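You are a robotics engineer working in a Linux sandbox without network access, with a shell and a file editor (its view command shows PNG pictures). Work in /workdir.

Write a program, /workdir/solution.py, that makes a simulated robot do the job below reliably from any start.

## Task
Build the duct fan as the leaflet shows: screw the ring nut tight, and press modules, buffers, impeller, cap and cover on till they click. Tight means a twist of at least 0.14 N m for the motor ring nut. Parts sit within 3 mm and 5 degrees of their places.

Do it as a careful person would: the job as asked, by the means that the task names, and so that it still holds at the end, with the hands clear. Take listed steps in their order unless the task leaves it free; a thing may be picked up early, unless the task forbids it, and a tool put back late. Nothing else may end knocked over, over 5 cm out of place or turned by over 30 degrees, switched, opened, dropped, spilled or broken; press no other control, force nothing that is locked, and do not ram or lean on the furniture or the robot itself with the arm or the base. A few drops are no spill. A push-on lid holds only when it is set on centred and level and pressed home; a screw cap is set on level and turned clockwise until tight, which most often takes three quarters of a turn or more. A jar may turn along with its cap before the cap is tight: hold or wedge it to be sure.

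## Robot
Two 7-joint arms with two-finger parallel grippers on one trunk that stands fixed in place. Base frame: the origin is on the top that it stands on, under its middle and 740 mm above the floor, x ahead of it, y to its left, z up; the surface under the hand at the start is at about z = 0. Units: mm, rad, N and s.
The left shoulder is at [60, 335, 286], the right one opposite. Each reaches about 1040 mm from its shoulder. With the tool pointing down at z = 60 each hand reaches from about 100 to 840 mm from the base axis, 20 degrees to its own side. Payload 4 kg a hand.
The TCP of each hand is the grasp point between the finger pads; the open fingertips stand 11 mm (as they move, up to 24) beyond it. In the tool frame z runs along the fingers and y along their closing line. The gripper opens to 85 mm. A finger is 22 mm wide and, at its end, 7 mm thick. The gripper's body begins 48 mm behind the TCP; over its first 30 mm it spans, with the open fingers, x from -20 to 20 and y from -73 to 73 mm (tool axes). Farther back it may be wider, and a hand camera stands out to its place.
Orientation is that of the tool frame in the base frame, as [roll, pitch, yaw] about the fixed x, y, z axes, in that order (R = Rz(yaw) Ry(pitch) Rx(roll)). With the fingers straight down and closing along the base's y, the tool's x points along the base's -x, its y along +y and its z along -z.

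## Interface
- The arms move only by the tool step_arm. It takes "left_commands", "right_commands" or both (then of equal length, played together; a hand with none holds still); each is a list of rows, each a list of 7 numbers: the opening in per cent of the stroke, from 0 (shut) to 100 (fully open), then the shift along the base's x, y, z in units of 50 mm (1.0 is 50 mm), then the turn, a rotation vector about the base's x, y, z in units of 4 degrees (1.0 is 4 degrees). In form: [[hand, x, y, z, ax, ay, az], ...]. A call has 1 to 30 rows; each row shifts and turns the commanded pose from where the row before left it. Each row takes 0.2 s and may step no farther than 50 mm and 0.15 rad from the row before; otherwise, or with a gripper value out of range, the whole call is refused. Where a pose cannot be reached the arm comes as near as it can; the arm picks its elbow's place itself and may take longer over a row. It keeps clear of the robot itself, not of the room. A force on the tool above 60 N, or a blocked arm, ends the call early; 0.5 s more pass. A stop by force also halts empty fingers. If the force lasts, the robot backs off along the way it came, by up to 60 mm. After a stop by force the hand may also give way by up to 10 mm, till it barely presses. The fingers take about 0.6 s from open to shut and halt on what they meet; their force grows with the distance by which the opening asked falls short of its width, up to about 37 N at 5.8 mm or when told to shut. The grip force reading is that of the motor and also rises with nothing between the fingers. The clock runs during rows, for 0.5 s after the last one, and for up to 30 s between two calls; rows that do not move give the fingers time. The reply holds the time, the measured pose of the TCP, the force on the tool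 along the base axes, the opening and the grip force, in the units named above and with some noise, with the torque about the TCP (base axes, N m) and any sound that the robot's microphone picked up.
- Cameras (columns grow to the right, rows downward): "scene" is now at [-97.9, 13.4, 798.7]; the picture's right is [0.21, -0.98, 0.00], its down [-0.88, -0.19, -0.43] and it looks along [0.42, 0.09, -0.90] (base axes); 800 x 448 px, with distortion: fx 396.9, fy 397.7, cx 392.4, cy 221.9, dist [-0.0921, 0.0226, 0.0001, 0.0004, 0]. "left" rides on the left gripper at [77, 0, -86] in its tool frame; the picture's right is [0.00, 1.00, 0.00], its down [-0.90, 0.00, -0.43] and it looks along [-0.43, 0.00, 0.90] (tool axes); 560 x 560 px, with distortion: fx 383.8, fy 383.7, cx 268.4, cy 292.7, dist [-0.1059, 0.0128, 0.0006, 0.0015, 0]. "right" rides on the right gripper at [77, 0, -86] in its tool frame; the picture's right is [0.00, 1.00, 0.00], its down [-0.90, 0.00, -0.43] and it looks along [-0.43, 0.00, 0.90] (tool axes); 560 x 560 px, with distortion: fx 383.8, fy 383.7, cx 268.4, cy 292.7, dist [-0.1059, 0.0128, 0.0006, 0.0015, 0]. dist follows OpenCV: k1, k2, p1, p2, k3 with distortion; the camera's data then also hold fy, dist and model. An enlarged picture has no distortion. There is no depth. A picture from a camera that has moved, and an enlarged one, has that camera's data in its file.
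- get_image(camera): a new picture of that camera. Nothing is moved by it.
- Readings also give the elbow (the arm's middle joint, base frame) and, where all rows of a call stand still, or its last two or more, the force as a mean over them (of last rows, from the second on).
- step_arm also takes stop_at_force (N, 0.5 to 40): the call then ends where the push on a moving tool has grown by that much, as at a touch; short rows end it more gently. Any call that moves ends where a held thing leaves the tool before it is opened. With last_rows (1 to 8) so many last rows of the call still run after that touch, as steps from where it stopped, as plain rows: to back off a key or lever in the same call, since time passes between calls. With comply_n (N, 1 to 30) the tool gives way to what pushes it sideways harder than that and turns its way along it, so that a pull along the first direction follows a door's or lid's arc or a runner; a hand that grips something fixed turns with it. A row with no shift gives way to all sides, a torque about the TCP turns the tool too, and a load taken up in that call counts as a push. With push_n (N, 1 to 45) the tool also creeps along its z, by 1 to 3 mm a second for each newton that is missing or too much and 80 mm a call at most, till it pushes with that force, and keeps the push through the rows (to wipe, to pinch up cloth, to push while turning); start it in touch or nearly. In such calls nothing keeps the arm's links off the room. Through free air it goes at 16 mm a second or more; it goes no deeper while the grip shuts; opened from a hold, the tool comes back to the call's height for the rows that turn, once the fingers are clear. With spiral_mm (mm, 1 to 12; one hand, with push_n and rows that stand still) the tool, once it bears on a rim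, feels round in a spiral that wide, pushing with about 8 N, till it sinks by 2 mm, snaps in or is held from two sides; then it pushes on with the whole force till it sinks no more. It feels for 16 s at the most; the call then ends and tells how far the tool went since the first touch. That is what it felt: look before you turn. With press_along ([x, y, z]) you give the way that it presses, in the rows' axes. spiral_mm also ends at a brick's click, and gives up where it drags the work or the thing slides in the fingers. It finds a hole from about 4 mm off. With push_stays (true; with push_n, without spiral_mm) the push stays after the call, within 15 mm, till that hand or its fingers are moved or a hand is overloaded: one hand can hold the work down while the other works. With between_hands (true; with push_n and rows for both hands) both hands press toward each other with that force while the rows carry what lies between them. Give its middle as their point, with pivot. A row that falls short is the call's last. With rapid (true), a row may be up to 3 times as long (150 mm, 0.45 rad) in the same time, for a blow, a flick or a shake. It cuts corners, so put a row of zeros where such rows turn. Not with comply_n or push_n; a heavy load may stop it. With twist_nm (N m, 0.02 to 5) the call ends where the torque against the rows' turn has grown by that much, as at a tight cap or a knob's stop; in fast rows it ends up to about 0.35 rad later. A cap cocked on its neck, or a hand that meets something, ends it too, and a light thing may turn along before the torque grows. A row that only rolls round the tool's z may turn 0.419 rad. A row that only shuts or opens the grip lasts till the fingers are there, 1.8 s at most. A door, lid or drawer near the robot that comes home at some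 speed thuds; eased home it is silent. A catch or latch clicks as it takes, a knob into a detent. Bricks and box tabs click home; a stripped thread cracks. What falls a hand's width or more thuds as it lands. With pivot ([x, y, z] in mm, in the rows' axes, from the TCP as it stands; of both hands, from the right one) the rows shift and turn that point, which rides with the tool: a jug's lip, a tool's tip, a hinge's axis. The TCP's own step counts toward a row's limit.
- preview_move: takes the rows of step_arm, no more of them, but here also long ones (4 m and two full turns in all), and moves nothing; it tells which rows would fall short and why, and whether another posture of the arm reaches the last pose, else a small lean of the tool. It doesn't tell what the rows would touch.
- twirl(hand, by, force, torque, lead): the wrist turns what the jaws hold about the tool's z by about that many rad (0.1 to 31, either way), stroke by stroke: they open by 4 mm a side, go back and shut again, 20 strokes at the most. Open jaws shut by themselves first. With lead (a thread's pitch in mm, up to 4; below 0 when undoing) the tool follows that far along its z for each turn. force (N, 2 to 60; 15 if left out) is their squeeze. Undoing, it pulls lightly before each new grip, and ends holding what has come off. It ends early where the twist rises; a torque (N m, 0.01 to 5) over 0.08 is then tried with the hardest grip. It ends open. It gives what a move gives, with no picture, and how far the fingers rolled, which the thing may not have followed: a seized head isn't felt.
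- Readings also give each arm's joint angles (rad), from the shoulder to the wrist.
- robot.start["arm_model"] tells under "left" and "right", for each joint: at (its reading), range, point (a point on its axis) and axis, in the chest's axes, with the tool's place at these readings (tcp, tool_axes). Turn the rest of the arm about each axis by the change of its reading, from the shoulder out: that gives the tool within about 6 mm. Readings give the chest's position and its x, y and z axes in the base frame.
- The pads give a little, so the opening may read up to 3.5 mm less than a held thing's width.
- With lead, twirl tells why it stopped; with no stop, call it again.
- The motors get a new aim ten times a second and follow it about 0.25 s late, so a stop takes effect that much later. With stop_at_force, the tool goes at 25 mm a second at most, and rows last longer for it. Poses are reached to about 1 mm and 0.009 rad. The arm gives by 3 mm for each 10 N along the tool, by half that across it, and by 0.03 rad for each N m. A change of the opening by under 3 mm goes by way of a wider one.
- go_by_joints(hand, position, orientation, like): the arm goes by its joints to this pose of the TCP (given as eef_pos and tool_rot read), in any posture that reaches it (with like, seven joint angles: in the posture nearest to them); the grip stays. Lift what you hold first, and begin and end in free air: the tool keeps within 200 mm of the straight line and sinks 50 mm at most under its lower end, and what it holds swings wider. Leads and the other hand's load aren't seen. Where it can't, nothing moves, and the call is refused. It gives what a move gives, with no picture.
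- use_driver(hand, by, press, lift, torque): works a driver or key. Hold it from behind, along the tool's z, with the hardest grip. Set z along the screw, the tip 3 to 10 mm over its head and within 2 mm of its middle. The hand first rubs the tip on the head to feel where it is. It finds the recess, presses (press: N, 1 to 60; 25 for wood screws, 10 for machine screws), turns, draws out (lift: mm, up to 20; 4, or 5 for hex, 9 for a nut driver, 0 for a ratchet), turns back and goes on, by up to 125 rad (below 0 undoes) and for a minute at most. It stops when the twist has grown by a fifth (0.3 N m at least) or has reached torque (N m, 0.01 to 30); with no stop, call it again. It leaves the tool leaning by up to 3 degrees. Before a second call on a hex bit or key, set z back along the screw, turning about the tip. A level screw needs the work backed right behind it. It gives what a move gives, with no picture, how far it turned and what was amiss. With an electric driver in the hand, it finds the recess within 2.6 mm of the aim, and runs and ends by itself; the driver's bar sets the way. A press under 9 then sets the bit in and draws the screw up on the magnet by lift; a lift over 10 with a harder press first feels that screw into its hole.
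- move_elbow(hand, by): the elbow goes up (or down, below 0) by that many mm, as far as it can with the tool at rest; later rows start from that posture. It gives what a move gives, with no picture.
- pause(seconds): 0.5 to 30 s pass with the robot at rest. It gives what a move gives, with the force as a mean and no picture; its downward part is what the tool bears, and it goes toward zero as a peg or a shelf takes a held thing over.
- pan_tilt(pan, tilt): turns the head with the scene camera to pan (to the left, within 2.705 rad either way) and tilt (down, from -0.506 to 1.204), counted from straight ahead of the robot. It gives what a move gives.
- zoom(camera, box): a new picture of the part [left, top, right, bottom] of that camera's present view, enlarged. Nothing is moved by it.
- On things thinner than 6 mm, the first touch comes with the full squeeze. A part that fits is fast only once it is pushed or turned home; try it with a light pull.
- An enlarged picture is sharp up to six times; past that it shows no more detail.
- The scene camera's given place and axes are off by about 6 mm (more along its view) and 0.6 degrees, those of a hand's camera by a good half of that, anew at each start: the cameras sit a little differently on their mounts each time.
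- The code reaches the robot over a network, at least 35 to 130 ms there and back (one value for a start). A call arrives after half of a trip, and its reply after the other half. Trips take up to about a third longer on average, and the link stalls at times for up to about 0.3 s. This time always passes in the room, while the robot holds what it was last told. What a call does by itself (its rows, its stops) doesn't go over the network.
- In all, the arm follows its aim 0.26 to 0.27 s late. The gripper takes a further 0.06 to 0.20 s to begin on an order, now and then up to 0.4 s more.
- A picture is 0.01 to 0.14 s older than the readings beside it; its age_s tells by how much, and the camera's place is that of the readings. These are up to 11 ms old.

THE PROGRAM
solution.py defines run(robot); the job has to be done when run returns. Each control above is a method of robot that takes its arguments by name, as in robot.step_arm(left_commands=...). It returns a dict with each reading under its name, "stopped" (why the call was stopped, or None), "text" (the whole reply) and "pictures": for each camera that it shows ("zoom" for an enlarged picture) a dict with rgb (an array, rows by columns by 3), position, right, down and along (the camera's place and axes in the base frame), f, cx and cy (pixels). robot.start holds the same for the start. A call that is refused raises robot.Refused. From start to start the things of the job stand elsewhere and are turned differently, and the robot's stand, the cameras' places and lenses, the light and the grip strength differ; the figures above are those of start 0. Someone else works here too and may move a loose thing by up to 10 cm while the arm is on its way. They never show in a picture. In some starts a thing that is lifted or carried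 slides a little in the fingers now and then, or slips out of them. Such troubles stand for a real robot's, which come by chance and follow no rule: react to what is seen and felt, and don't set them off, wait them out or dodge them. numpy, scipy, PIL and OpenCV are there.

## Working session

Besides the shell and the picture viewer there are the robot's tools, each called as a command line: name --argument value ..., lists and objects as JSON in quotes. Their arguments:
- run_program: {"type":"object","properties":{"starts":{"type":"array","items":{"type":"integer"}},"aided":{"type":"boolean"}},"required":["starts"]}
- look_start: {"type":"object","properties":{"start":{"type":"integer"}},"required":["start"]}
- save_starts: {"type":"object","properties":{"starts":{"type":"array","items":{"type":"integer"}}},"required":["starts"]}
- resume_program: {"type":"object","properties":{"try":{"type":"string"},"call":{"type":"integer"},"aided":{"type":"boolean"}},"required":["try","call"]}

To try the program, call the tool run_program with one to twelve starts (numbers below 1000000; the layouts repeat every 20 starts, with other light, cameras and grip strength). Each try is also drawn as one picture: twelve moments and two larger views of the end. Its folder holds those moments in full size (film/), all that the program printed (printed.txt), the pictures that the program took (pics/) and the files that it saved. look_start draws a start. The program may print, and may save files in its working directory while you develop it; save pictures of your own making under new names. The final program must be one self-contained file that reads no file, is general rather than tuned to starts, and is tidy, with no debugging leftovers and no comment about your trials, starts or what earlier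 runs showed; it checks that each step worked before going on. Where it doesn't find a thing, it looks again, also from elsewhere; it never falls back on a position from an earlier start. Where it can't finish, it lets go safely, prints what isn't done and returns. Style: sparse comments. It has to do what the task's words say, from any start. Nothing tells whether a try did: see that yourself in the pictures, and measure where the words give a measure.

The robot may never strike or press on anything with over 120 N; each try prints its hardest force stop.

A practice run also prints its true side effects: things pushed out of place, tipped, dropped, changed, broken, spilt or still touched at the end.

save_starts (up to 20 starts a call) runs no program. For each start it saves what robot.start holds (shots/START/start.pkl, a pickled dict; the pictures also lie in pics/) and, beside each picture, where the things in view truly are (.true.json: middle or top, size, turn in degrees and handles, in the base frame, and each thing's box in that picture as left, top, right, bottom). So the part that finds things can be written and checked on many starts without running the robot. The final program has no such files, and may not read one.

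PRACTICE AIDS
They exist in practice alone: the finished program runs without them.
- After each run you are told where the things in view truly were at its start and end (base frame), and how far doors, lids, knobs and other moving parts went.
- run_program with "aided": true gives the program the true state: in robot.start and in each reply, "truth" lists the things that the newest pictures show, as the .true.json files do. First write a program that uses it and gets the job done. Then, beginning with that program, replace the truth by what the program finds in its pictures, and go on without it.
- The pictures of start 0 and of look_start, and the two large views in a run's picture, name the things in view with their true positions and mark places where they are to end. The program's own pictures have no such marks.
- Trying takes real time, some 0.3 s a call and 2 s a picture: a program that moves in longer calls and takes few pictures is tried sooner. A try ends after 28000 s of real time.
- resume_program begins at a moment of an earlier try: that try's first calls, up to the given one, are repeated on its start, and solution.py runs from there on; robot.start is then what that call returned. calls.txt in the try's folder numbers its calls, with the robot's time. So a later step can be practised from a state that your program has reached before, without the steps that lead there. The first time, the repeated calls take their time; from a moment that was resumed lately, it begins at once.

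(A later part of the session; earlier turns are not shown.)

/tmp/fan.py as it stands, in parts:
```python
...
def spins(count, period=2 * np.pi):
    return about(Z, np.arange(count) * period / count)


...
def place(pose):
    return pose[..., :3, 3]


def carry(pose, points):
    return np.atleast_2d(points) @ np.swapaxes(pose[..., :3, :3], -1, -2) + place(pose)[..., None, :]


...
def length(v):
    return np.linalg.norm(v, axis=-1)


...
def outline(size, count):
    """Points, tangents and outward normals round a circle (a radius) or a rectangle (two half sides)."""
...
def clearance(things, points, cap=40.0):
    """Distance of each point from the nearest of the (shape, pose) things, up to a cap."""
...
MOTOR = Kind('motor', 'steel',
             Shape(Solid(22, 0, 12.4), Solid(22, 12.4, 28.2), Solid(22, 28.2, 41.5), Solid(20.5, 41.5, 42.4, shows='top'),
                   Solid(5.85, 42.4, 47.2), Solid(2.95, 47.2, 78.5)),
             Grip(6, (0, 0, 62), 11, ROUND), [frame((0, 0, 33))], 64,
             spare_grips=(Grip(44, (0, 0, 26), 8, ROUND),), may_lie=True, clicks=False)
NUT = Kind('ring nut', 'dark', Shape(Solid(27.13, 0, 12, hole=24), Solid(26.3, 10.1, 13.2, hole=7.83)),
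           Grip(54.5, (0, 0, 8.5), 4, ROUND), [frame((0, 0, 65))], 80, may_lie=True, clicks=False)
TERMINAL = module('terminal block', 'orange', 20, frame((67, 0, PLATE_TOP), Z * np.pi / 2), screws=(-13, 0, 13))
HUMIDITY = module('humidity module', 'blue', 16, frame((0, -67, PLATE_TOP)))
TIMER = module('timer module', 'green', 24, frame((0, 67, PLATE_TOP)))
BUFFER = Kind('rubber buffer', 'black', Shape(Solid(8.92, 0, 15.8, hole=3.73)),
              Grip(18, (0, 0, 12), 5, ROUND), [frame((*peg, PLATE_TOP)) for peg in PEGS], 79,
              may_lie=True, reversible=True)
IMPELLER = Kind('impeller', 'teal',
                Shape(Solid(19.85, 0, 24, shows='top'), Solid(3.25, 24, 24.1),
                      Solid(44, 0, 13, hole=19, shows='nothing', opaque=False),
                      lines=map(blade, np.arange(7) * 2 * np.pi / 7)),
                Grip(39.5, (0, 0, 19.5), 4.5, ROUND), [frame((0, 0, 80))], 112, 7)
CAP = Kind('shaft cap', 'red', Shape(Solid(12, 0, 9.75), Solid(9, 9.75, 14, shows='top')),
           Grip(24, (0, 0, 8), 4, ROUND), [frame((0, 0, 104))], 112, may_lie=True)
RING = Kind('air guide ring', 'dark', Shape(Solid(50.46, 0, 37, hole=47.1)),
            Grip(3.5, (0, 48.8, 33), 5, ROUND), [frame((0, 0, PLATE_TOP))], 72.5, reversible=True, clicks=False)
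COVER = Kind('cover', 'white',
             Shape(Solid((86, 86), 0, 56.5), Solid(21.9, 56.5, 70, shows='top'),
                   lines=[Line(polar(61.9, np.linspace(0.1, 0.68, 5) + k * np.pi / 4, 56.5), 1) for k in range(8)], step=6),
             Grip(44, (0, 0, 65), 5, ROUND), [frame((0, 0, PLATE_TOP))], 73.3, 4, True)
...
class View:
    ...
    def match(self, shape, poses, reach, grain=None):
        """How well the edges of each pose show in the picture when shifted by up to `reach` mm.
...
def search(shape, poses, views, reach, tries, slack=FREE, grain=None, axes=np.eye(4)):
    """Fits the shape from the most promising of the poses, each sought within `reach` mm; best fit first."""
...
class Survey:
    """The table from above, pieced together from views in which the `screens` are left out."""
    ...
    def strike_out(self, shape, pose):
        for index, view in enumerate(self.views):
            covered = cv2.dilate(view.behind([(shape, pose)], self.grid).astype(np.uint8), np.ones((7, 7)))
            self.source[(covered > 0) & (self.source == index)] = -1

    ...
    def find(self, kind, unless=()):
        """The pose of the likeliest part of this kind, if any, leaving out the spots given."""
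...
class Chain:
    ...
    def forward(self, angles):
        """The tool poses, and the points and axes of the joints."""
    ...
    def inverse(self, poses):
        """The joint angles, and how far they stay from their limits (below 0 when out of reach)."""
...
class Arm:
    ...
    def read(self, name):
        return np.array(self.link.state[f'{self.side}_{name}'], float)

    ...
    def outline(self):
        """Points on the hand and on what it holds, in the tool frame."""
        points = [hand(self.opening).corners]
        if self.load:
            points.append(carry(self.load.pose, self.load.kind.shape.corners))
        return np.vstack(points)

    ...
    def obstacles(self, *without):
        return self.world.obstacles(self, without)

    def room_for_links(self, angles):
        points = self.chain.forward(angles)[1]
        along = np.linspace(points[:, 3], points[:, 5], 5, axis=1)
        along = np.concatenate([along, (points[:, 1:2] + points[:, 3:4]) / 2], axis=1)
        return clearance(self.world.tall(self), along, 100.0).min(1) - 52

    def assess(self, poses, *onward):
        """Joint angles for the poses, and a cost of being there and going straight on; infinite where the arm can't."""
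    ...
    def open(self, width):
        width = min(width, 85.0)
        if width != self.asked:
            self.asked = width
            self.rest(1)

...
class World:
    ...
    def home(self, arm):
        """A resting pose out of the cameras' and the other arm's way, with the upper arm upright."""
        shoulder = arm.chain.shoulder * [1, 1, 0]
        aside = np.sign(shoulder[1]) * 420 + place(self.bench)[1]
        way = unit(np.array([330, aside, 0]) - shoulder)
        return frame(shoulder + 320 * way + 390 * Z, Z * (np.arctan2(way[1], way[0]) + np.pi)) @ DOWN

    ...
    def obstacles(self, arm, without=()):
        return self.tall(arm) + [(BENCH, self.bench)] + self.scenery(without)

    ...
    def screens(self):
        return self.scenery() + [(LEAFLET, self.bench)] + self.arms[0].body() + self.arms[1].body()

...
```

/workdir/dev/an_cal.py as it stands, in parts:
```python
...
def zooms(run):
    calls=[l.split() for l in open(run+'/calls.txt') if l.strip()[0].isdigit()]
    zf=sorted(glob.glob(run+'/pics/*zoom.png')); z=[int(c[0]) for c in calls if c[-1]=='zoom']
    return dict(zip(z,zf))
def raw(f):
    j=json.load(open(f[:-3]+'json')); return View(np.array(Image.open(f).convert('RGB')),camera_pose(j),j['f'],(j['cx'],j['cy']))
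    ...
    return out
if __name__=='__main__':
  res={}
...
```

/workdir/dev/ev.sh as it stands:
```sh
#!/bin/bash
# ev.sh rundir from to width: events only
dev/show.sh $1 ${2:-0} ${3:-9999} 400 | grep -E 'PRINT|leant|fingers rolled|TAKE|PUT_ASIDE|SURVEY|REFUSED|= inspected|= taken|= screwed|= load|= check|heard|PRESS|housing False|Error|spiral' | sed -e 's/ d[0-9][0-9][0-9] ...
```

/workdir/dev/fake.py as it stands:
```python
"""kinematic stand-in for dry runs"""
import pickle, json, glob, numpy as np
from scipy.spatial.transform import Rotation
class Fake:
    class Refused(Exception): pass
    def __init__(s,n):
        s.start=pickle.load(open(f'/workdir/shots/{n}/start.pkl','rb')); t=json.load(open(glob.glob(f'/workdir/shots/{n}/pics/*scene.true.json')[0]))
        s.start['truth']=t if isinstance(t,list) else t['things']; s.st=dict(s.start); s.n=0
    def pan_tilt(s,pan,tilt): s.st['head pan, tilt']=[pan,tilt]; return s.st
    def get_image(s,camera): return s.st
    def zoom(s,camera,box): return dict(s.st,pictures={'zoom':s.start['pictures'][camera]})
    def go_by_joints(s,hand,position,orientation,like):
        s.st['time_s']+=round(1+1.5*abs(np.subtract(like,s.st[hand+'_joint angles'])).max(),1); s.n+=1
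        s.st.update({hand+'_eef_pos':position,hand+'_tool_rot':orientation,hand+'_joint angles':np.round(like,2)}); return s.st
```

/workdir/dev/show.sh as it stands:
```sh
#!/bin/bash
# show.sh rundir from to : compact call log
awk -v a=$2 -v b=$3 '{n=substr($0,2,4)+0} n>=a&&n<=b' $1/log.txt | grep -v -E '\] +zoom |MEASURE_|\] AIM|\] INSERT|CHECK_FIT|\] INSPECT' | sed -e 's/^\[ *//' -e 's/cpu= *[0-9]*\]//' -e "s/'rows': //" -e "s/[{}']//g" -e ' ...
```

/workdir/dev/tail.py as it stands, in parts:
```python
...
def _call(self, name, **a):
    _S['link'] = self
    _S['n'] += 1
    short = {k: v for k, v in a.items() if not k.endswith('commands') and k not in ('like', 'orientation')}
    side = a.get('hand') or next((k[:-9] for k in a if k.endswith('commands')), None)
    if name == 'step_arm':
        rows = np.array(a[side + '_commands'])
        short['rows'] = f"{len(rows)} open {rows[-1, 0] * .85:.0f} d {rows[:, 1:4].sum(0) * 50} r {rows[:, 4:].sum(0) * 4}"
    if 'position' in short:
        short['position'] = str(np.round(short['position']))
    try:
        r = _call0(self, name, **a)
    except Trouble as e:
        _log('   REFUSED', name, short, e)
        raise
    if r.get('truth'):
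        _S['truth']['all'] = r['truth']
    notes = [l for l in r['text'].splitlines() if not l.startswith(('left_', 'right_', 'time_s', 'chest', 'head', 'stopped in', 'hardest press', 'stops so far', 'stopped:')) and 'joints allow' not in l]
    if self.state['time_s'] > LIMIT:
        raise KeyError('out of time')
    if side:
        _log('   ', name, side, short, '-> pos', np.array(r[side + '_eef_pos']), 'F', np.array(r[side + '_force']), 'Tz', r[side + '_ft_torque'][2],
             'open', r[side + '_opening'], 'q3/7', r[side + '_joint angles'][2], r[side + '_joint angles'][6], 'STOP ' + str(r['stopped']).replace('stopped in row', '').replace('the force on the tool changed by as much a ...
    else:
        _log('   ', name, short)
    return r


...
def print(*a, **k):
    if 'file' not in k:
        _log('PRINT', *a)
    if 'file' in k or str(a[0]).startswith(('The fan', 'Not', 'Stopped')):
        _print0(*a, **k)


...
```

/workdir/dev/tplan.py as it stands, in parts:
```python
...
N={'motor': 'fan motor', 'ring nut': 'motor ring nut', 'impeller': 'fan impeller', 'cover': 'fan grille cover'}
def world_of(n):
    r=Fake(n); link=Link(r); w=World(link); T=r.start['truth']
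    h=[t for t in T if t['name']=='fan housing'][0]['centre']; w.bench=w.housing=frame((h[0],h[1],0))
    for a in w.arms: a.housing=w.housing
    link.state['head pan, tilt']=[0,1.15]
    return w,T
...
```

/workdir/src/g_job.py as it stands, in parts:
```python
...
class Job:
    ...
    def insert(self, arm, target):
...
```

run_program --starts '[41,42,43,45,46,48,54,55,58,59]' --aided true

```text
start 41: the program ran to its end; ended at 777 s after 357 calls; force stops 0; side effects: none; picture: runs/028_start41/film.png
truly, at the start (base frame, mm): fan motor middle [521.0, 110.0, 49.0], turned -58.0 degrees; air guide ring middle [491.0, -9.0, 28.0], turned -91.0 degrees; motor ring nut middle [260.0, -140.0, 16.0], turned -90.0 degrees; timer module middle [174.0, -234.0, 9.0], turned -3.0 degrees; humidity module middle [427.0, -303.0, 21.0], turned 135.0 degrees; terminal block middle [388.0, -396.0, 21.0], turned -179.0 degrees; rubber buffer middle [267.0, -200.0, 17.0], turned -168.0 degrees; rubber buffer middle [177.0, -300.0, 8.0], turned 68.0 degrees; rubber buffer middle [566.0, -375.0, 8.0], turned 66.0 degrees; fan impeller middle [483.0, -209.0, 21.0], turned -63.0 degrees; shaft cap middle [412.0, -124.0, 17.0], turned 174.0 degrees; fan grille cover middle [412.0, 367.0, 45.0], turned 170.0 degrees; fan housing middle [325.0, 25.0, 44.0], turned -90.0 degrees; duct fan work board middle [375.0, 25.0, 34.0], turned -90.0 degrees; duct fan leaflet middle [680.0, 52.0, 133.0], turned -91.0 degrees
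truly, at the end (base frame, mm): fan motor middle [324.0, 25.0, 72.0], turned -98.0 degrees; air guide ring middle [491.0, -9.0, 28.0], turned -91.0 degrees; motor ring nut middle [324.0, 25.0, 72.0], turned 164.0 degrees; timer module middle [324.0, 92.0, 80.0], turned 90.0 degrees; humidity module middle [324.0, -42.0, 80.0], turned 91.0 degrees; terminal block middle [391.0, 25.0, 80.0], turned -90.0 degrees; rubber buffer middle [267.0, -200.0, 17.0], turned -168.0 degrees; rubber buffer middle [177.0, -300.0, 8.0], turned 68.0 degrees; rubber buffer middle [566.0, -375.0, 8.0], turned 66.0 degrees; fan impeller middle [483.0, -209.0, 21.0], turned -63.0 degrees; shaft cap middle [412.0, -124.0, 17.0], turned 174.0 degrees; fan grille cover middle [412.0, 367.0, 45.0], turned 170.0 degrees
Stopped: the rubber buffer is not found.
Not fitted: rubber buffer, impeller, shaft cap, air guide ring, cover
calls 357 pics 48 cpu 96

start 42: the program ran to its end; ended at 10 s after 5 calls; force stops 0; side effects: none; picture: runs/028_start42/film.png
truly, at the start (base frame, mm): fan motor middle [171.0, -111.0, 44.0], turned -107.0 degrees; air guide ring middle [475.0, 195.0, 28.0], turned -90.0 degrees; motor ring nut middle [274.0, -179.0, 16.0], turned -77.0 degrees; timer module middle [381.0, -432.0, 19.0], turned -166.0 degrees; humidity module middle [213.0, -193.0, 21.0], turned -90.0 degrees; terminal block middle [443.0, -363.0, 21.0], turned 1.0 degrees; rubber buffer middle [244.0, -286.0, 17.0], turned -17.0 degrees; rubber buffer middle [525.0, -292.0, 17.0], turned -106.0 degrees; rubber buffer middle [183.0, -266.0, 8.0], turned -23.0 degrees; rubber buffer middle [320.0, -92.0, 17.0], turned 67.0 degrees; fan impeller middle [397.0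, -197.0, 21.0], turned 95.0 degrees; shaft cap middle [443.0, 93.0, 17.0], turned -98.0 degrees; fan grille cover middle [413.0, 373.0, 45.0], turned -84.0 degrees; fan housing middle [325.0, 25.0, 44.0], turned -90.0 degrees; duct fan work board middle [375.0, 25.0, 34.0], turned -90.0 degrees; duct fan leaflet middle [670.0, 25.0, 133.0], turned -90.0 degrees
truly, at the end (base frame, mm): fan motor middle [171.0, -111.0, 44.0], turned -107.0 degrees; air guide ring middle [475.0, 195.0, 28.0], turned -90.0 degrees; motor ring nut middle [274.0, -179.0, 16.0], turned -77.0 degrees; timer module middle [381.0, -432.0, 19.0], turned -166.0 degrees; humidity module middle [213.0, -193.0, 21.0], turned -90.0 degrees; terminal block middle [443.0, -363.0, 21.0], turned 1.0 degrees; rubber buffer middle [244.0, -286.0, 17.0], turned -17.0 degrees; rubber buffer middle [525.0, -292.0, 17.0], turned -106.0 degrees; rubber buffer middle [183.0, -266.0, 8.0], turned -23.0 degrees; rubber buffer middle [320.0, -92.0, 17.0], turned 67.0 degrees; fan impeller middle [397.0, -197.0, 21.0], turned 95.0 degrees; shaft cap middle [443.0, 93.0, 17.0], turned -98.0 degrees; fan grille cover middle [413.0, 373.0, 45.0], turned -84.0 degrees; fan housing middle [325.0, 25.0, 44.0], turned -90.0 degrees
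Stopped: the right arm cannot get there.
Not fitted: motor, ring nut, terminal block, humidity module, timer module, rubber buffer, impeller, shaft cap, air guide ring, cover
calls 5 pics 0 cpu 6

start 43: the program ran to its end; ended at 973 s after 458 calls; force stops 0; side effects: none; picture: runs/028_start43/film.png
truly, at the start (base frame, mm): fan motor middle [518.0, -161.0, 49.0], turned -93.0 degrees; air guide ring middle [428.0, 383.0, 28.0], turned 88.0 degrees; motor ring nut middle [98.0, 205.0, 7.0], turned 59.0 degrees; timer module middle [117.0, -4.0, 12.0], turned -29.0 degrees; humidity module middle [180.0, 233.0, 16.0], turned -92.0 degrees; terminal block middle [348.0, -236.0, 17.0], turned -141.0 degrees; rubber buffer middle [91.0, -62.0, 8.0], turned -156.0 degrees; rubber buffer middle [362.0, -161.0, 17.0], turned 78.0 degrees; rubber buffer middle [255.0, -173.0, 17.0], turned 152.0 degrees; rubber buffer middle [292.0, -2.0, 17.0], turned 170.0 degrees; fan impeller middle [445.0, 65.0, 21.0], turned -4.0 degrees; shaft cap middle [500.0, 223.0, 17.0], turned -149.0 degrees; fan grille cover middle [219.0, 502.0, 45.0], turned -121.0 degrees; fan housing middle [325.0, 225.0, 44.0], turned -90.0 degrees; duct fan leaflet middle [678.0, 239.0, 133.0], turned -91.0 degrees; duct fan work board middle [375.0, 225.0, 34.0], turned -90.0 degrees
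truly, at the end (base frame, mm): air guide ring middle [326.0, 226.0, 87.0], turned 120.0 degrees; motor ring nut middle [326.0, 226.0, 72.0], turned -87.0 degrees; timer module middle [326.0, 293.0, 80.0], turned 90.0 degrees; humidity module middle [325.0, 159.0, 80.0], turned -90.0 degrees; terminal block middle [392.0, 226.0, 80.0], turned 90.0 degrees; rubber buffer middle [259.0, 160.0, 76.0], turned -111.0 degrees; fan impeller middle [325.0, 226.0, 92.0], turned -6.0 degrees; shaft cap middle [325.0, 226.0, 112.0], turned -134.0 degrees; fan grille cover middle [325.0, 226.0, 104.0], turned -180.0 degrees
The fan is built.
calls 458 pics 96 cpu 112

start 45: the program ran to its end; ended at 1189 s after 570 calls; force stops 0; side effects: none; picture: runs/028_start45/film.png
truly, at the start (base frame, mm): fan motor middle [468.0, -354.0, 49.0], turned 123.0 degrees; air guide ring middle [300.0, 132.0, 28.0], turned -171.0 degrees; motor ring nut middle [46.0, -124.0, 7.0], turned 75.0 degrees; timer module middle [419.0, -74.0, 21.0], turned 30.0 degrees; humidity module middle [350.0, -485.0, 17.0], turned 10.0 degrees; terminal block middle [412.0, -229.0, 21.0], turned -116.0 degrees; rubber buffer middle [399.0, -175.0, 17.0], turned 140.0 degrees; rubber buffer middle [469.0, -420.0, 17.0], turned -165.0 degrees; rubber buffer middle [132.0, -283.0, 8.0], turned -29.0 degrees; rubber buffer middle [232.0, -140.0, 17.0], turned -60.0 degrees; fan impeller middle [236.0, -293.0, 21.0], turned -15.0 degrees; shaft cap middle [429.0, 260.0, 17.0], turned 168.0 degrees; fan grille cover middle [254.0, 349.0, 45.0], turned 87.0 degrees; duct fan leaflet middle [620.0, -25.0, 133.0], turned -90.0 degrees; fan housing middle [275.0, -25.0, 44.0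], turned -90.0 degrees; duct fan work board middle [325.0, -25.0, 34.0], turned -90.0 degrees
truly, at the end (base frame, mm): air guide ring middle [275.0, -25.0, 87.0], turned -171.0 degrees; motor ring nut middle [275.0, -25.0, 72.0], turned -148.0 degrees; timer module middle [275.0, 42.0, 80.0], turned 90.0 degrees; humidity module middle [275.0, -92.0, 80.0], turned 90.0 degrees; terminal block middle [342.0, -26.0, 80.0], turned -90.0 degrees; rubber buffer middle [209.0, 41.0, 76.0], turned 127.0 degrees; fan impeller middle [275.0, -25.0, 92.0], turned 51.0 degrees; shaft cap middle [275.0, -25.0, 112.0], turned 153.0 degrees; fan grille cover middle [275.0, -25.0, 104.0], turned 90.0 degrees
The fan is built.
calls 570 pics 112 cpu 141

start 46: the program ran to its end; ended at 1102 s after 523 calls; force stops 0; side effects: none; picture: runs/028_start46/film.png
truly, at the start (base frame, mm): fan motor middle [363.0, -413.0, 49.0], turned -29.0 degrees; air guide ring middle [475.0, 195.0, 28.0], turned -90.0 degrees; motor ring nut middle [167.0, -111.0, 7.0], turned 2.0 degrees; timer module middle [451.0, -421.0, 21.0], turned 69.0 degrees; humidity module middle [325.0, -183.0, 21.0], turned 83.0 degrees; terminal block middle [490.0, -7.0, 21.0], turned 0.0 degrees; rubber buffer middle [237.0, -437.0, 8.0], turned 180.0 degrees; rubber buffer middle [181.0, -321.0, 8.0], turned 157.0 degrees; rubber buffer middle [300.0, -254.0, 17.0], turned 63.0 degrees; rubber buffer middle [445.0, -233.0, 17.0], turned 156.0 degrees; fan impeller middle [514.0, -319.0, 21.0], turned 117.0 degrees; shaft cap middle [503.0, 281.0, 17.0], turned 48.0 degrees; fan grille cover middle [248.0, 355.0, 45.0], turned -168.0 degrees; fan housing middle [325.0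, 25.0, 44.0], turned -90.0 degrees; duct fan leaflet middle [682.0, 42.0, 133.0], turned -90.0 degrees; duct fan work board middle [375.0, 25.0, 34.0], turned -90.0 degrees
truly, at the end (base frame, mm): fan motor middle [325.0, 26.0, 72.0], turned -14.0 degrees; air guide ring middle [326.0, 26.0, 87.0], turned -91.0 degrees; motor ring nut middle [325.0, 26.0, 72.0], turned -88.0 degrees; timer module middle [325.0, 93.0, 80.0], turned 91.0 degrees; humidity module middle [325.0, -41.0, 80.0], turned 90.0 degrees; terminal block middle [392.0, 26.0, 80.0], turned 90.0 degrees; rubber buffer middle [391.0, 92.0, 76.0], turned 1.0 degrees; rubber buffer middle [391.0, -40.0, 76.0], turned -155.0 degrees; fan impeller middle [325.0, 26.0, 92.0], turned -158.0 degrees; shaft cap middle [325.0, 26.0, 112.0], turned -27.0 degrees; fan grille cover middle [325.0, 26.0, 104.0], turned -90.0 degrees
The fan is built.
calls 523 pics 105 cpu 116

start 48: the program ran to its end; ended at 1241 s after 590 calls; force stops 0; side effects: none; picture: runs/028_start48/film.png
truly, at the start (base frame, mm): fan motor middle [473.0, 219.0, 49.0], turned -64.0 degrees; air guide ring middle [490.0, 315.0, 28.0], turned -179.0 degrees; motor ring nut middle [284.0, 261.0, 16.0], turned 107.0 degrees; timer module middle [173.0, 157.0, 16.0], turned 99.0 degrees; humidity module middle [276.0, -255.0, 21.0], turned -52.0 degrees; terminal block middle [226.0, -285.0, 21.0], turned -112.0 degrees; rubber buffer middle [208.0, -139.0, 17.0], turned -88.0 degrees; rubber buffer middle [80.0, -97.0, 8.0], turned -179.0 degrees; rubber buffer middle [184.0, -158.0, 8.0], turned -90.0 degrees; rubber buffer middle [494.0, -296.0, 17.0], turned -105.0 degrees; fan impeller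 middle [489.0, -183.0, 21.0], turned -92.0 degrees; shaft cap middle [141.0, 86.0, 8.0], turned 41.0 degrees; fan grille cover middle [236.0, 443.0, 45.0], turned 30.0 degrees; fan housing middle [325.0, 125.0, 44.0], turned -90.0 degrees; duct fan work board middle [375.0, 125.0, 34.0], turned -90.0 degrees; duct fan leaflet middle [676.0, 123.0, 133.0], turned -91.0 degrees
truly, at the end (base frame, mm): fan motor middle [325.0, 124.0, 72.0], turned -109.0 degrees; air guide ring middle [325.0, 124.0, 87.0], turned -120.0 degrees; motor ring nut middle [325.0, 124.0, 72.0], turned -20.0 degrees; timer module middle [325.0, 191.0, 80.0], turned 90.0 degrees; humidity module middle [325.0, 57.0, 80.0], turned -90.0 degrees; terminal block middle [392.0, 124.0, 80.0], turned -90.0 degrees; rubber buffer middle [259.0, 58.0, 76.0], turned -68.0 degrees; fan impeller middle [325.0, 124.0, 92.0], turned -18.0 degrees; fan grille cover middle [325.0, 124.0, 104.0], turned 0.0 degrees
The fan is built.
calls 590 pics 120 cpu 132

start 54: the program ran to its end; ended at 948 s after 440 calls; force stops 0; side effects: none; picture: runs/028_start54/film.png
truly, at the start (base frame, mm): fan motor middle [416.0, -433.0, 49.0], turned 168.0 degrees; air guide ring middle [454.0, 147.0, 28.0], turned -72.0 degrees; motor ring nut middle [335.0, 111.0, 16.0], turned -94.0 degrees; timer module middle [500.0, -103.0, 21.0], turned 80.0 degrees; humidity module middle [399.0, -245.0, 21.0], turned 10.0 degrees; terminal block middle [329.0, -272.0, 21.0], turned 37.0 degrees; rubber buffer middle [73.0, -238.0, 8.0], turned -160.0 degrees; rubber buffer middle [205.0, -258.0, 17.0], turned 143.0 degrees; rubber buffer middle [407.0, -185.0, 17.0], turned -14.0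 degrees; rubber buffer middle [261.0, -325.0, 17.0], turned -9.0 degrees; fan impeller middle [475.0, -205.0, 21.0], turned -90.0 degrees; shaft cap middle [234.0, 204.0, 17.0], turned 12.0 degrees; fan grille cover middle [337.0, 325.0, 45.0], turned 89.0 degrees; fan housing middle [325.0, -25.0, 44.0], turned -90.0 degrees; duct fan leaflet middle [675.0, -34.0, 133.0], turned -88.0 degrees; duct fan work board middle [375.0, -25.0, 34.0], turned -90.0 degrees
truly, at the end (base frame, mm): fan motor middle [324.0, -24.0, 72.0], turned -117.0 degrees; air guide ring middle [325.0, -25.0, 87.0], turned -116.0 degrees; motor ring nut middle [325.0, -25.0, 72.0], turned 141.0 degrees; timer module middle [325.0, 42.0, 80.0], turned 90.0 degrees; humidity module middle [325.0, -92.0, 80.0], turned 90.0 degrees; terminal block middle [392.0, -25.0, 80.0], turned 90.0 degrees; rubber buffer middle [259.0, -90.0, 76.0], turned -127.0 degrees; rubber buffer middle [259.0, 42.0, 76.0], turned -46.0 degrees; rubber buffer middle [391.0, -91.0, 76.0], turned 128.0 degrees; fan impeller middle [324.0, -24.0, 92.0], turned -49.0 degrees; shaft cap middle [324.0, -24.0, 112.0], turned -33.0 degrees; fan grille cover middle [325.0, -25.0, 104.0], turned 0.0 degrees
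The fan is built.
calls 440 pics 95 cpu 97

start 55: the program ran to its end; ended at 1240 s after 634 calls; force stops 0; side effects: none; picture: runs/028_start55/film.png
truly, at the start (base frame, mm): fan motor middle [68.0, -79.0, 40.0], turned 172.0 degrees; air guide ring middle [440.0, 145.0, 28.0], turned -174.0 degrees; motor ring nut middle [249.0, -255.0, 16.0], turned 10.0 degrees; timer module middle [266.0, -378.0, 21.0], turned 167.0 degrees; humidity module middle [322.0, -512.0, 21.0], turned -21.0 degrees; terminal block middle [539.0, -493.0, 12.0], turned -24.0 degrees; rubber buffer middle [404.0, -532.0, 17.0], turned 36.0 degrees; rubber buffer middle [212.0, -361.0, 17.0], turned -21.0 degrees; rubber buffer middle [312.0, -350.0, 17.0], turned 129.0 degrees; fan impeller middle [424.0, -340.0, 21.0], turned -131.0 degrees; shaft cap middle [488.0, -121.0, 17.0], turned 124.0 degrees; fan grille cover middle [157.0, 154.0, 45.0], turned 67.0 degrees; duct fan leaflet middle [627.0, -161.0, 133.0], turned -91.0 degrees; fan housing middle [275.0, -125.0, 44.0], turned -90.0 degrees; duct fan work board middle [325.0, -125.0, 34.0], turned -90.0 degrees
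truly, at the end (base frame, mm): fan motor middle [275.0, -125.0, 72.0], turned -129.0 degrees; air guide ring middle [440.0, 145.0, 28.0], turned -174.0 degrees; motor ring nut middle [274.0, -124.0, 72.0], turned -111.0 degrees; timer module middle [274.0, -57.0, 80.0], turned 90.0 degrees; humidity module middle [274.0, -191.0, 80.0], turned 90.0 degrees; terminal block middle [341.0, -124.0, 80.0], turned 90.0 degrees; rubber buffer middle [460.0, -546.0, 17.0], turned 39.0 degrees; rubber buffer middle [208.0, -58.0, 76.0], turned 10.0 degrees; rubber buffer middle [340.0, -190.0, 76.0], turned 168.0 degrees; rubber buffer middle [340.0, -58.0, 76.0], turned -112.0 degrees; fan impeller middle [424.0, -340.0, 21.0], turned -131.0 degrees; shaft cap middle [488.0, -121.0, 17.0], turned 124.0 degrees; fan grille cover middle [157.0, 154.0, 45.0], turned 67.0 degrees
Stopped: the rubber buffer could not be fitted.
Not fitted: rubber buffer, impeller, shaft cap, air guide ring, cover
calls 634 pics 108 cpu 140

start 58: the program ran to its end; ended at 1060 s after 518 calls; force stops 0; side effects: none; picture: runs/028_start58/film.png
truly, at the start (base frame, mm): fan motor middle [479.0, -14.0, 49.0], turned -34.0 degrees; air guide ring middle [293.0, 130.0, 28.0], turned 173.0 degrees; motor ring nut middle [451.0, -100.0, 16.0], turned -106.0 degrees; timer module middle [295.0, -154.0, 21.0], turned -10.0 degrees; humidity module middle [328.0, -230.0, 21.0], turned -55.0 degrees; terminal block middle [338.0, -423.0, 21.0], turned -155.0 degrees; rubber buffer middle [227.0, -450.0, 17.0], turned -37.0 degrees; rubber buffer middle [502.0, -440.0, 17.0], turned -90.0 degrees; rubber buffer middle [131.0, -333.0, 8.0], turned 87.0 degrees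; rubber buffer middle [256.0, -221.0, 17.0], turned -15.0 degrees; fan impeller middle [403.0, -318.0, 21.0], turned -166.0 degrees; shaft cap middle [194.0, 167.0, 17.0], turned -103.0 degrees; fan grille cover middle [316.0, 313.0, 45.0], turned -74.0 degrees; duct fan leaflet middle [620.0, -25.0, 133.0], turned -90.0 degrees; fan housing middle [275.0, -25.0, 44.0], turned -90.0 degrees; duct fan work board middle [325.0, -25.0, 34.0], turned -90.0 degrees
truly, at the end (base frame, mm): fan motor middle [276.0, -25.0, 72.0], turned -46.0 degrees; air guide ring middle [276.0, -26.0, 87.0], turned 173.0 degrees; motor ring nut middle [276.0, -25.0, 72.0], turned -176.0 degrees; timer module middle [275.0, 42.0, 80.0], turned 90.0 degrees; humidity module middle [276.0, -92.0, 80.0], turned -90.0 degrees; terminal block middle [343.0, -25.0, 80.0], turned -90.0 degrees; rubber buffer middle [209.0, 41.0, 76.0], turned -19.0 degrees; rubber buffer middle [210.0, -91.0, 76.0], turned 10.0 degrees; fan impeller middle [276.0, -25.0, 92.0], turned -68.0 degrees; fan grille cover middle [276.0, -25.0, 104.0], turned -180.0 degrees
The fan is built.
calls 518 pics 104 cpu 122

start 59: the program ran to its end; ended at 1029 s after 497 calls; force stops 0; side effects: none; picture: runs/028_start59/film.png
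truly, at the start (base frame, mm): fan motor middle [486.0, 109.0, 49.0], turned -119.0 degrees; air guide ring middle [267.0, 196.0, 28.0], turned -3.0 degrees; motor ring nut middle [512.0, 6.0, 16.0], turned 119.0 degrees; timer module middle [294.0, -290.0, 21.0], turned -108.0 degrees; humidity module middle [410.0, -448.0, 9.0], turned 14.0 degrees; terminal block middle [535.0, -242.0, 21.0], turned -122.0 degrees; rubber buffer middle [242.0, -289.0, 17.0], turned 28.0 degrees; rubber buffer middle [463.0, -149.0, 17.0], turned -168.0 degrees; rubber buffer middle [427.0, -149.0, 17.0], turned -3.0 degrees; rubber buffer middle [155.0, -263.0, 8.0], turned -180.0 degrees; fan impeller middle [580.0, -333.0, 17.0], turned 159.0 degrees; shaft cap middle [162.0, 47.0, 8.0], turned 64.0 degrees; fan grille cover middle [274.0, 416.0, 45.0], turned -82.0 degrees; fan housing middle [325.0, 25.0, 44.0], turned -90.0 degrees; duct fan work board middle [375.0, 25.0, 34.0], turned -90.0 degrees; duct fan leaflet middle [675.0, 34.0, 133.0], turned -91.0 degrees
truly, at the end (base frame, mm): fan motor middle [326.0, 24.0, 72.0], turned -119.0 degrees; air guide ring middle [326.0, 25.0, 87.0], turned -3.0 degrees; motor ring nut middle [325.0, 24.0, 72.0], turned 36.0 degrees; timer module middle [325.0, 91.0, 80.0], turned -90.0 degrees; humidity module middle [325.0, -43.0, 80.0], turned -90.0 degrees; terminal block middle [392.0, 24.0, 80.0], turned -91.0 degrees; rubber buffer middle [391.0, 90.0, 76.0], turned -54.0 degrees; rubber buffer middle [391.0, -42.0, 76.0], turned -64.0 degrees; rubber buffer middle [259.0, 90.0, 76.0], turned -34.0 degrees; rubber buffer middle [259.0, -42.0, 76.0], turned -160.0 degrees; fan impeller middle [326.0, 24.0, 92.0],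 turned -107.0 degrees; shaft cap middle [326.0, 24.0, 112.0], turned 48.0 degrees; fan grille cover middle [325.0, 24.0, 104.0], turned -90.0 degrees
The fan is built.
calls 497 pics 99 cpu 123
```

```bash
cd /workdir; dev/show.sh runs/028_start42 0 99 200; echo; dev/ev.sh runs/028_start41 0 9999 200 | awk '/check timer/{f=1} f' | head -20; echo; dev/ev.sh runs/028_start55 0 9999 170 | tail -42
```

```text
0 t= 0.0 FIND_HOUSING 
1 t= 1.1 pan_tilt pan: 0.0, tilt: 1.15
2 t= 1.1 get_image camera: scene
4 t= 1.1 housing [313.9 27.16 0. ]
4 t= 1.1 CALIBRATE 
4 t= 1.1 calibrate TROUBLE the right arm cannot get there
4 t= 1.1 PRINT Stopped: the right arm cannot get there.
5 t= 10.5 go_by_joints left [358. 459. 390.] -> pos [357.8 459.2 390. ] F [ 0.1 0. -0.9] Tz 0.03 open 85.3 q3/7 0.22 1.068 
5 t= 10.5 PRINT While withdrawing: the right arm cannot get there.
5 t= 10.5 PRINT While withdrawing: the right arm cannot get there.
5 t= 10.5 PRINT While withdrawing: the right arm cannot get there.
5 t= 10.5 PRINT Not fitted: motor, ring nut, terminal block, humidity module, timer module, rubber buffer, impeller, shaft cap, air guide ring, cover

264 = check timer module seen True latched True sup 0.74 d043 [-0.52 -0.03 0.1 ] 0.3 mid [324.1 92.34 79.56] lean 0.3 err [ 0.1 0.34 -0.44] tt 0
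271 = inspected False right rubber buffer sup 0.19 d044 mid [549.6 -8.76 18.72] lean 96.2 err [282.6 191.24 1.72] tt 0
271 SURVEY [rubber buffer]
291 = inspected False left rubber buffer sup 0.20 d045 mid [ 176.95 -137.08 10.89] lean 107.6 err [-90.05 62.92 -6.11] tt 0
291 SURVEY [rubber buffer]
310 = inspected False right rubber buffer sup 0.21 d046 mid [550.02 -9.81 19. ] lean 98.6 err [283.02 190.19 2. ] tt 0
310 SURVEY [rubber buffer]
330 = inspected False left rubber buffer sup 0.01 d047 mid [ 152.81 -135.83 10.89] lean 107.6 err [-114.19 64.17 -6.11] tt 0
330 SURVEY [rubber buffer]
356 = inspected False right rubber buffer sup 0.14 d048 mid [547.47 -28.41 19.52] lean 76.5 err [280.47 171.59 2.52] tt 0
356 PRINT Stopped: the rubber buffer is not found.
357 PRINT Not fitted: rubber buffer, impeller, shaft cap, air guide ring, cover

479 = inspected True right rubber buffer sup 0.79 d085 mid [ 429.76 -515.1 16.9 ] lean 0.0 err [ 0.76 -0.1 -0.1 ] tt 0
481 TAKE rubber buffer right cost 6.1 width 18 opening 34 tool lean 8 held lean 8 [ 1.67 -0. 30.93]
486 = taken sup 0.88 d086
488 = load rubber buffer sup 0.67 d087 in tool [-0.3 0.04 29.98] 8.0 alt 0.67/0.74 [-0.52 -0.03 1.02] 2.3 mid [ 427.52 -515.62 121.42] lean 0.3 err [-0.48 0.38 -0.58] tt 
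488 PUT_ASIDE 
499 = inspected True right rubber buffer sup 0.76 d088 mid [ 461.64 -486.21 16.9 ] lean 0.0 err [ 0.64 -0.21 -0.1 ] tt 0
501 TAKE rubber buffer right cost 6.1 width 18 opening 34 tool lean 8 held lean 8 [ 1.67 0. 30.93]
506 = taken sup 0.82 d089
508 = load rubber buffer sup 0.67 d090 in tool [ 0.6 0.06 30.16] 8.0 alt 0.67/0.75 [-0.77 -0.04 1.04] 0.2 mid [ 459.97 -485.47 122.2 ] lean 0.1 err [ 0.97 0.53 -0.8 ] tt 
508 PUT_ASIDE 
519 = inspected True right rubber buffer sup 0.68 d091 mid [ 459.96 -547.51 16.9 ] lean 0.0 err [-0.04 -0.51 -0.1 ] tt 0
521 TAKE rubber buffer right cost 6.3 width 18 opening 34 tool lean 8 held lean 8 [ 1.67 0. 30.93]
526 = taken sup 0.79 d092
528 = load rubber buffer sup 0.67 d093 in tool [ 0.45 -0.01 29.71] 8.0 alt 0.67/0.75 [-0.72 -0.01 0.73] 1.0 mid [ 460.83 -547.97 123.76] lean 0.1 err [ 0.83 0.03 -0.24] t
528 PUT_ASIDE 
539 = inspected True right rubber buffer sup 0.82 d094 mid [ 429.82 -517.13 16.9 ] lean 0.0 err [-0.18 -1.13 -0.1 ] tt 0
541 TAKE rubber buffer right cost 6.1 width 18 opening 34 tool lean 8 held lean 8 [ 1.67 -0. 30.93]
546 = taken sup 0.88 d095
548 = load rubber buffer sup 0.62 d096 in tool [-0.35 0.05 29.22] 8.0 alt 0.62/0.76 [-0.66 -0.02 1.12] 1.8 mid [ 428.66 -516.74 123.86] lean 0.1 err [-0.34 0.26 -0.14] tt
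548 PUT_ASIDE 
559 = inspected True right rubber buffer sup 0.73 d097 mid [ 461.33 -486.38 16.9 ] lean 0.0 err [ 0.33 -0.38 -0.1 ] tt 0
561 TAKE rubber buffer right cost 6.1 width 18 opening 34 tool lean 8 held lean 8 [ 1.67 0. 30.93]
566 = taken sup 0.82 d098
568 = load rubber buffer sup 0.68 d099 in tool [-0.19 0.03 30.58] 8.0 alt 0.68/0.85 [-1.13 -0.02 1.14] 1.4 mid [ 461.02 -484.98 121.73] lean 0.0 err [ 0.02 0.02 -0.27] tt
568 PUT_ASIDE 
579 = inspected True right rubber buffer sup 0.66 d100 mid [ 459.63 -545.86 16.9 ] lean 0.0 err [-0.37 0.14 -0.1 ] tt 0
581 TAKE rubber buffer right cost 6.2 width 18 opening 34 tool lean 8 held lean 8 [ 1.67 0. 30.93]
586 = taken sup 0.80 d101
588 = load rubber buffer sup 0.69 d102 in tool [ 0.36 -0.01 29.65] 8.0 alt 0.69/0.78 [-0.5 0.01 0.36] 1.3 mid [ 462.16 -544.55 123.51] lean 0.1 err [ 1.16 0.45 -0.49] tt 
588 PUT_ASIDE 
599 = inspected True right rubber buffer sup 0.81 d103 mid [ 428.96 -516.44 16.9 ] lean 0.0 err [-0.04 -0.44 -0.1 ] tt 0
601 TAKE rubber buffer right cost 6.1 width 18 opening 34 tool lean 8 held lean 8 [ 1.67 -0. 30.93]
606 = taken sup 0.86 d104
608 = load rubber buffer sup 0.65 d105 in tool [-0.73 -0.03 30.25] 8.0 alt 0.65/0.71 [-0.33 0.05 0.69] 1.4 mid [ 426.72 -515.59 123.19] lean 0.0 err [-0.28 0.41 -0.81] tt
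608 PUT_ASIDE 
619 = inspected True right rubber buffer sup 0.76 d106 mid [ 461.38 -486.28 16.9 ] lean 0.0 err [ 0.38 -0.28 -0.1 ] tt 0
621 TAKE rubber buffer right cost 6.1 width 18 opening 34 tool lean 8 held lean 8 [ 1.67 0. 30.93]
626 = taken sup 0.81 d107
628 = load rubber buffer sup 0.69 d108 in tool [-0.27 0.01 29.97] 8.0 alt 0.69/0.74 [-0.95 -0.03 1.44] 1.9 mid [ 460.94 -485.06 123.19] lean 0.1 err [ 0.94 -0.06 -0.81] t
628 PRINT Stopped: the rubber buffer could not be fitted.
628 PUT_ASIDE 
634 PRINT Not fitted: rubber buffer, impeller, shaft cap, air guide ring, cover
```

```bash
cd /workdir; for r in runs/028_start{43,45,46,48,54,58,59}; do echo $r; grep -E 'PRINT|leant|REFUSED|housing False' $r/log.txt | sed -e 's/t= *[0-9.]* cpu= *[0-9]*\]//' | cut -c1-130; done
```

```text
runs/028_start43
[ 171     REFUSED go_by_joints {'hand': 'right', 'position': '[178. 233. 139.]'} go_by_joints was refused: it found no way there; 
[ 458  PRINT The fan is built.
runs/028_start45
[ 225  PRINT Trying again: the part is not between the fingers.
[ 334     REFUSED go_by_joints {'hand': 'left', 'position': '[ 137. -283.  140.]'} go_by_joints was refused: it found no way there
[ 570  PRINT The fan is built.
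runs/028_start46
[ 204  PRINT Trying again: the rubber buffer is no longer where it was.
[ 523  PRINT The fan is built.
runs/028_start48
[ 384  PRINT Trying again: the rubber buffer does not go in.
[ 590  PRINT The fan is built.
runs/028_start54
[ 440  PRINT The fan is built.
runs/028_start58
[  64  PRINT Trying again: the motor is no longer where it was.
[ 287     REFUSED go_by_joints {'hand': 'right', 'position': '[ 417. -555.  139.]'} go_by_joints was refused: it found no way ther
[ 288     REFUSED go_by_joints {'hand': 'right', 'position': '[ 387. -555.  139.]'} go_by_joints was refused: it found no way ther
[ 289     REFUSED go_by_joints {'hand': 'right', 'position': '[ 417. -525.  139.]'} go_by_joints was refused: it found no way ther
[ 290     REFUSED go_by_joints {'hand': 'right', 'position': '[ 357. -555.  139.]'} go_by_joints was refused: it found no way ther
[ 291     REFUSED go_by_joints {'hand': 'right', 'position': '[ 447. -555.  139.]'} go_by_joints was refused: it found no way ther
[ 292     REFUSED go_by_joints {'hand': 'right', 'position': '[ 447. -525.  139.]'} go_by_joints was refused: it found no way ther
[ 293     REFUSED go_by_joints {'hand': 'right', 'position': '[ 387. -525.  139.]'} go_by_joints was refused: it found no way ther
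[ 518  PRINT The fan is built.
runs/028_start59
[ 497  PRINT The fan is built.
```

save_starts --starts '[42]'

```text
shots/42: start.pkl, pics/000_scene.true.json, pics/000_right.true.json, pics/000_left.true.json
```

```bash
cd /workdir; export OMP_NUM_THREADS=1; cat > /tmp/t3.py <<'E'
import sys; sys.path.insert(0,'/workdir/dev')
from tplan import *
w,T=world_of(42)
for a in w.arms:
    print(a.side,place(a.pose),a.read('joint angles'))
    pts=carry(a.pose,a.outline())
    print([round(float(clearance([t],pts).min())) for t in a.obstacles()], a.room_for_links(a.read('joint angles')[None]), place(w.home(a)))
a=w.arms[1]
poses=w.home(a)@spins(12); print(a.assess(poses)[1])
q0=a.read('joint angles')
for p in poses[[0,6]]:
    q=a.chain.inverse(p[None])[0][0]; path=np.linspace(q0,q,24); sw=carry(a.chain.forward(path)[0],a.outline())
    print(clearance(a.obstacles(),sw).min(1).round(),a.room_for_links(path).round())
E
python3 /tmp/t3.py; grep -E 'loose rubber' runs/028_start41/log.txt | cut -c25-130 | head -24
```

```text
left [369.9  68.2 370.3] [ 0.73  0.22  0.04  1.41 -0.01  1.52  2.45]
[40, 40, 40, 40, 40, 40, 40, 40] [48.] [359.11 457.12 390.  ]
right [ 419.5 -345.5  292.9] [ 2.06 -0.73  1.36  1.77  0.72  1.56  2.36]
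[40, 40, 40, 40, 40, 40, 40, 40] [0.73] [ 374.88 -406.44  390.  ]
[0.   0.   0.   0.   0.   1.37  inf 1.25 0.   0.   0.   0.  ]
[40. 40. 40. 40. 40. 40. 40. 40. 40. 40. 40. 40. 40. 40. 40. 40. 40. 40. 40. 40. 40. 40. 40. 40.] [ 1. -2. -2.  2.  9. 19. 31. 45. 48. 48. 48. 48. 48. 48. 48. 48. 48. 48. 48. 48. 48. 48. 48. 48.]
[40. 40. 40. 40. 40. 40. 40. 40. 40. 40. 40. 40. 40. 40. 40. 40. 40. 40. 40. 40. 40. 40. 40. 40.] [ 1. -2. -2.  2.  9. 19. 31. 45. 48. 48. 48. 48. 48. 48. 48. 48. 48. 48. 48. 48. 48. 48. 48. 48.]
]   loose rubber buffer mid [ 563.18 -370.95    7.9 ] lean 0.0 err [-2.82  4.05 -0.1 ] true tilt 0
]   loose rubber buffer mid [ 268.36 -197.97   16.9 ] lean 0.0 err [ 1.36  2.03 -0.1 ] true tilt 0
]   loose rubber buffer mid [ 178.82 -297.35    9.14] lean 91.6 err [1.82 2.65 1.14] true tilt 90
]   loose rubber buffer mid [549.6   -8.76  18.72] lean 96.2 err [282.6  191.24   1.72] true tilt 0
]   loose rubber buffer mid [ 563.19 -370.95    7.9 ] lean 0.0 err [-2.81  4.05 -0.1 ] true tilt 0
]   loose rubber buffer mid [ 268.37 -198.     16.9 ] lean 0.0 err [ 1.37  2.   -0.1 ] true tilt 0
]   loose rubber buffer mid [ 178.8  -297.33    9.15] lean 91.7 err [1.8  2.67 1.15] true tilt 90
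]   loose rubber buffer mid [ 176.95 -137.08   10.89] lean 107.6 err [-90.05  62.92  -6.11] true tilt 0
]   loose rubber buffer mid [ 563.18 -370.96    7.9 ] lean 0.0 err [-2.82  4.04 -0.1 ] true tilt 0
]   loose rubber buffer mid [ 268.37 -198.     16.9 ] lean 0.0 err [ 1.37  2.   -0.1 ] true tilt 0
]   loose rubber buffer mid [ 178.82 -297.33    9.18] lean 91.9 err [1.82 2.67 1.18] true tilt 90
]   loose rubber buffer mid [550.02  -9.81  19.  ] lean 98.6 err [283.02 190.19   2.  ] true tilt 0
]   loose rubber buffer mid [ 563.18 -370.95    7.9 ] lean 0.0 err [-2.82  4.05 -0.1 ] true tilt 0
]   loose rubber buffer mid [ 268.37 -198.01   16.9 ] lean 0.0 err [ 1.37  1.99 -0.1 ] true tilt 0
]   loose rubber buffer mid [ 178.8  -297.33    9.15] lean 91.7 err [1.8  2.67 1.15] true tilt 90
]   loose rubber buffer mid [ 152.81 -135.83   10.89] lean 107.6 err [-114.19   64.17   -6.11] true tilt 0
]   loose rubber buffer mid [ 563.18 -370.96    7.9 ] lean 0.0 err [-2.82  4.04 -0.1 ] true tilt 0
]   loose rubber buffer mid [ 268.37 -198.     16.9 ] lean 0.0 err [ 1.37  2.   -0.1 ] true tilt 0
]   loose rubber buffer mid [ 178.8  -297.34    9.16] lean 91.8 err [1.8  2.66 1.16] true tilt 90
]   loose rubber buffer mid [547.47 -28.41  19.52] lean 76.5 err [280.47 171.59   2.52] true tilt 0
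```

```bash
cd /workdir; export OMP_NUM_THREADS=1; cat > dev/an_survey.py <<'E'
import sys; sys.path.insert(0,'/workdir/dev')
from tplan import *
from an_cal import zooms, raw
import re
def first_survey(run):
    n=int(run.split('start')[1]); w,T=world_of(n%20)
    zs=zooms(run); on=False; files=[]; last={}
    for l in open(run+'/log.txt'):
        m=re.search(r"go_by_joints (\w+) .*q3/7 \S+ (\S+)",l)
        if m and not files: last[m[1]]=float(m[2])
        if '] SURVEY' in l: on=True
        m=re.match(r'\[ *(\d+).*zoom \{.camera.: .scene',l)
        if on and m: files.append(zs[int(m[1])])
        if len(files)==6: break
    for a in w.arms:
        poses=w.home(a)@spins(12); q=a.chain.inverse(poses)[0]; i=abs(q[:,6]-last[a.side]).argmin()
        a.pose=poses[i]; w.link.state[a.side+'_joint angles']=q[i]
    return w,T,[raw(f) for f in files]
if __name__=='__main__':
  for run in sys.argv[1:]:
    w,T,views=first_survey(run)
    for v in views: v.screens=w.screens()
    s=Survey(views,w.bench); out=[]
    for kind in IMPELLER, TERMINAL, HUMIDITY, TIMER, CAP, COVER, RING, NUT, MOTOR, BUFFER:
        for k in range(len(kind.seats)+1):
            pose=s.find(kind)
            if pose is None: break
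            m=carry(pose,kind.shape.middle)[0]
            d=min([length(m-t['centre']) for t in T if t['name'].startswith(N.get(kind.name,kind.name)) and 'centre' in t]+[999])
            out.append(f"{kind.name[:3] if kind is not BUFFER else 'b'}{'' if d<20 else '!GHOST'} {s.dbg:.2f}")
            if d<20 or kind is BUFFER: s.strike_out(kind.shape,pose)
            else: break
    print(run[5:],*out,flush=True)
E
(timeout 550 python3 dev/an_survey.py runs/028_start{41,43,45,46,48} runs/027_start47 > /tmp/a1.txt 2>&1 &  timeout 550 python3 dev/an_survey.py runs/028_start{54,55,58,59} runs/025_start{3,8} > /tmp/a2.txt 2>&1; wait); cat /tmp/a1.txt /tmp/a2.txt
```

```text
028_start41 imp 0.92 ter 0.90 hum 0.97 tim 0.79 sha 0.90 cov 0.92 air 0.89 rin 0.83 rin!GHOST 0.88 mot 0.77 b 0.92 b 1.01 b 0.99
028_start43 imp 0.94 ter 0.94 hum 0.67 tim 0.84 sha 0.84 cov 0.87 air 0.87 air!GHOST 0.44 rin 0.85 rin!GHOST 0.43 mot 0.77 mot!GHOST 0.43 b 0.99 b 0.99 b 1.02 b!GHOST 0.73 b 0.84
028_start45 imp 0.94 ter!GHOST 0.93 hum!GHOST 0.65 tim!GHOST 0.94 sha!GHOST 0.84 cov 0.84 air 0.80 rin 0.81 rin!GHOST 0.52 mot!GHOST 0.83 b!GHOST 0.96 b 0.93 b 0.97 b!GHOST 0.95
028_start46 imp 0.92 ter 0.95 hum 0.96 tim!GHOST 0.88 sha 0.81 cov 0.79 air 1.00 rin 0.80 rin!GHOST 0.75 mot 0.78 mot!GHOST 0.46 b 0.97 b 0.99 b 0.99 b 0.98
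028_start48 imp 0.90 ter 0.92 hum 0.90 tim 0.60 sha 1.01 cov 0.78 air 0.93 rin 0.79 rin!GHOST 0.43 mot 0.63 mot!GHOST 0.44 b 0.99 b 0.85 b 0.98 b 0.92 b!GHOST 0.71
027_start47 imp 0.96 ter 0.92 ter!GHOST 0.45 hum 0.83 tim 0.96 sha 0.80 cov 0.89 air 0.95 rin 0.66 rin!GHOST 0.80 mot 0.70 mot!GHOST 0.44 b 0.93 b 0.86 b 0.92 b 0.90 b!GHOST 0.74
028_start54 imp 0.85 ter 0.90 hum 0.90 tim 0.87 sha 0.89 cov 0.96 air 0.95 rin 0.81 rin!GHOST 0.57 mot 0.78 mot!GHOST 0.53 b 0.94 b 0.98 b 0.94 b 0.92
028_start55 imp 0.83 ter 0.89 hum 0.95 tim 0.95 sha 0.81 cov 0.88 air 0.96 rin 0.85 rin!GHOST 0.61 mot 0.63 mot!GHOST 0.51 b 0.98 b 0.98 b 0.97
028_start58 imp 0.87 ter 0.86 hum 0.94 tim 0.92 sha 0.87 cov 0.81 air 0.81 rin 0.80 rin!GHOST 0.66 mot 0.63 b 0.94 b 0.86 b 0.82 b 0.92
028_start59 imp 0.87 ter 0.82 hum 0.98 tim 0.94 sha 0.99 cov 0.93 air 0.97 rin 0.81 rin!GHOST 0.69 mot 0.72 mot!GHOST 0.44 b 0.97 b 0.99 b 0.95 b 0.96
Traceback (most recent call last):
  File "/workdir/dev/an_survey.py", line 21, in <module>
    w,T,views=first_survey(run)
              ~~~~~~~~~~~~^^^^^
  File "/workdir/dev/an_survey.py", line 8, in first_survey
    for l in open(run+'/log.txt'):
             ~~~~^^^^^^^^^^^^^^^^
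FileNotFoundError: [Errno 2] No such file or directory: 'runs/025_start3/log.txt'
```

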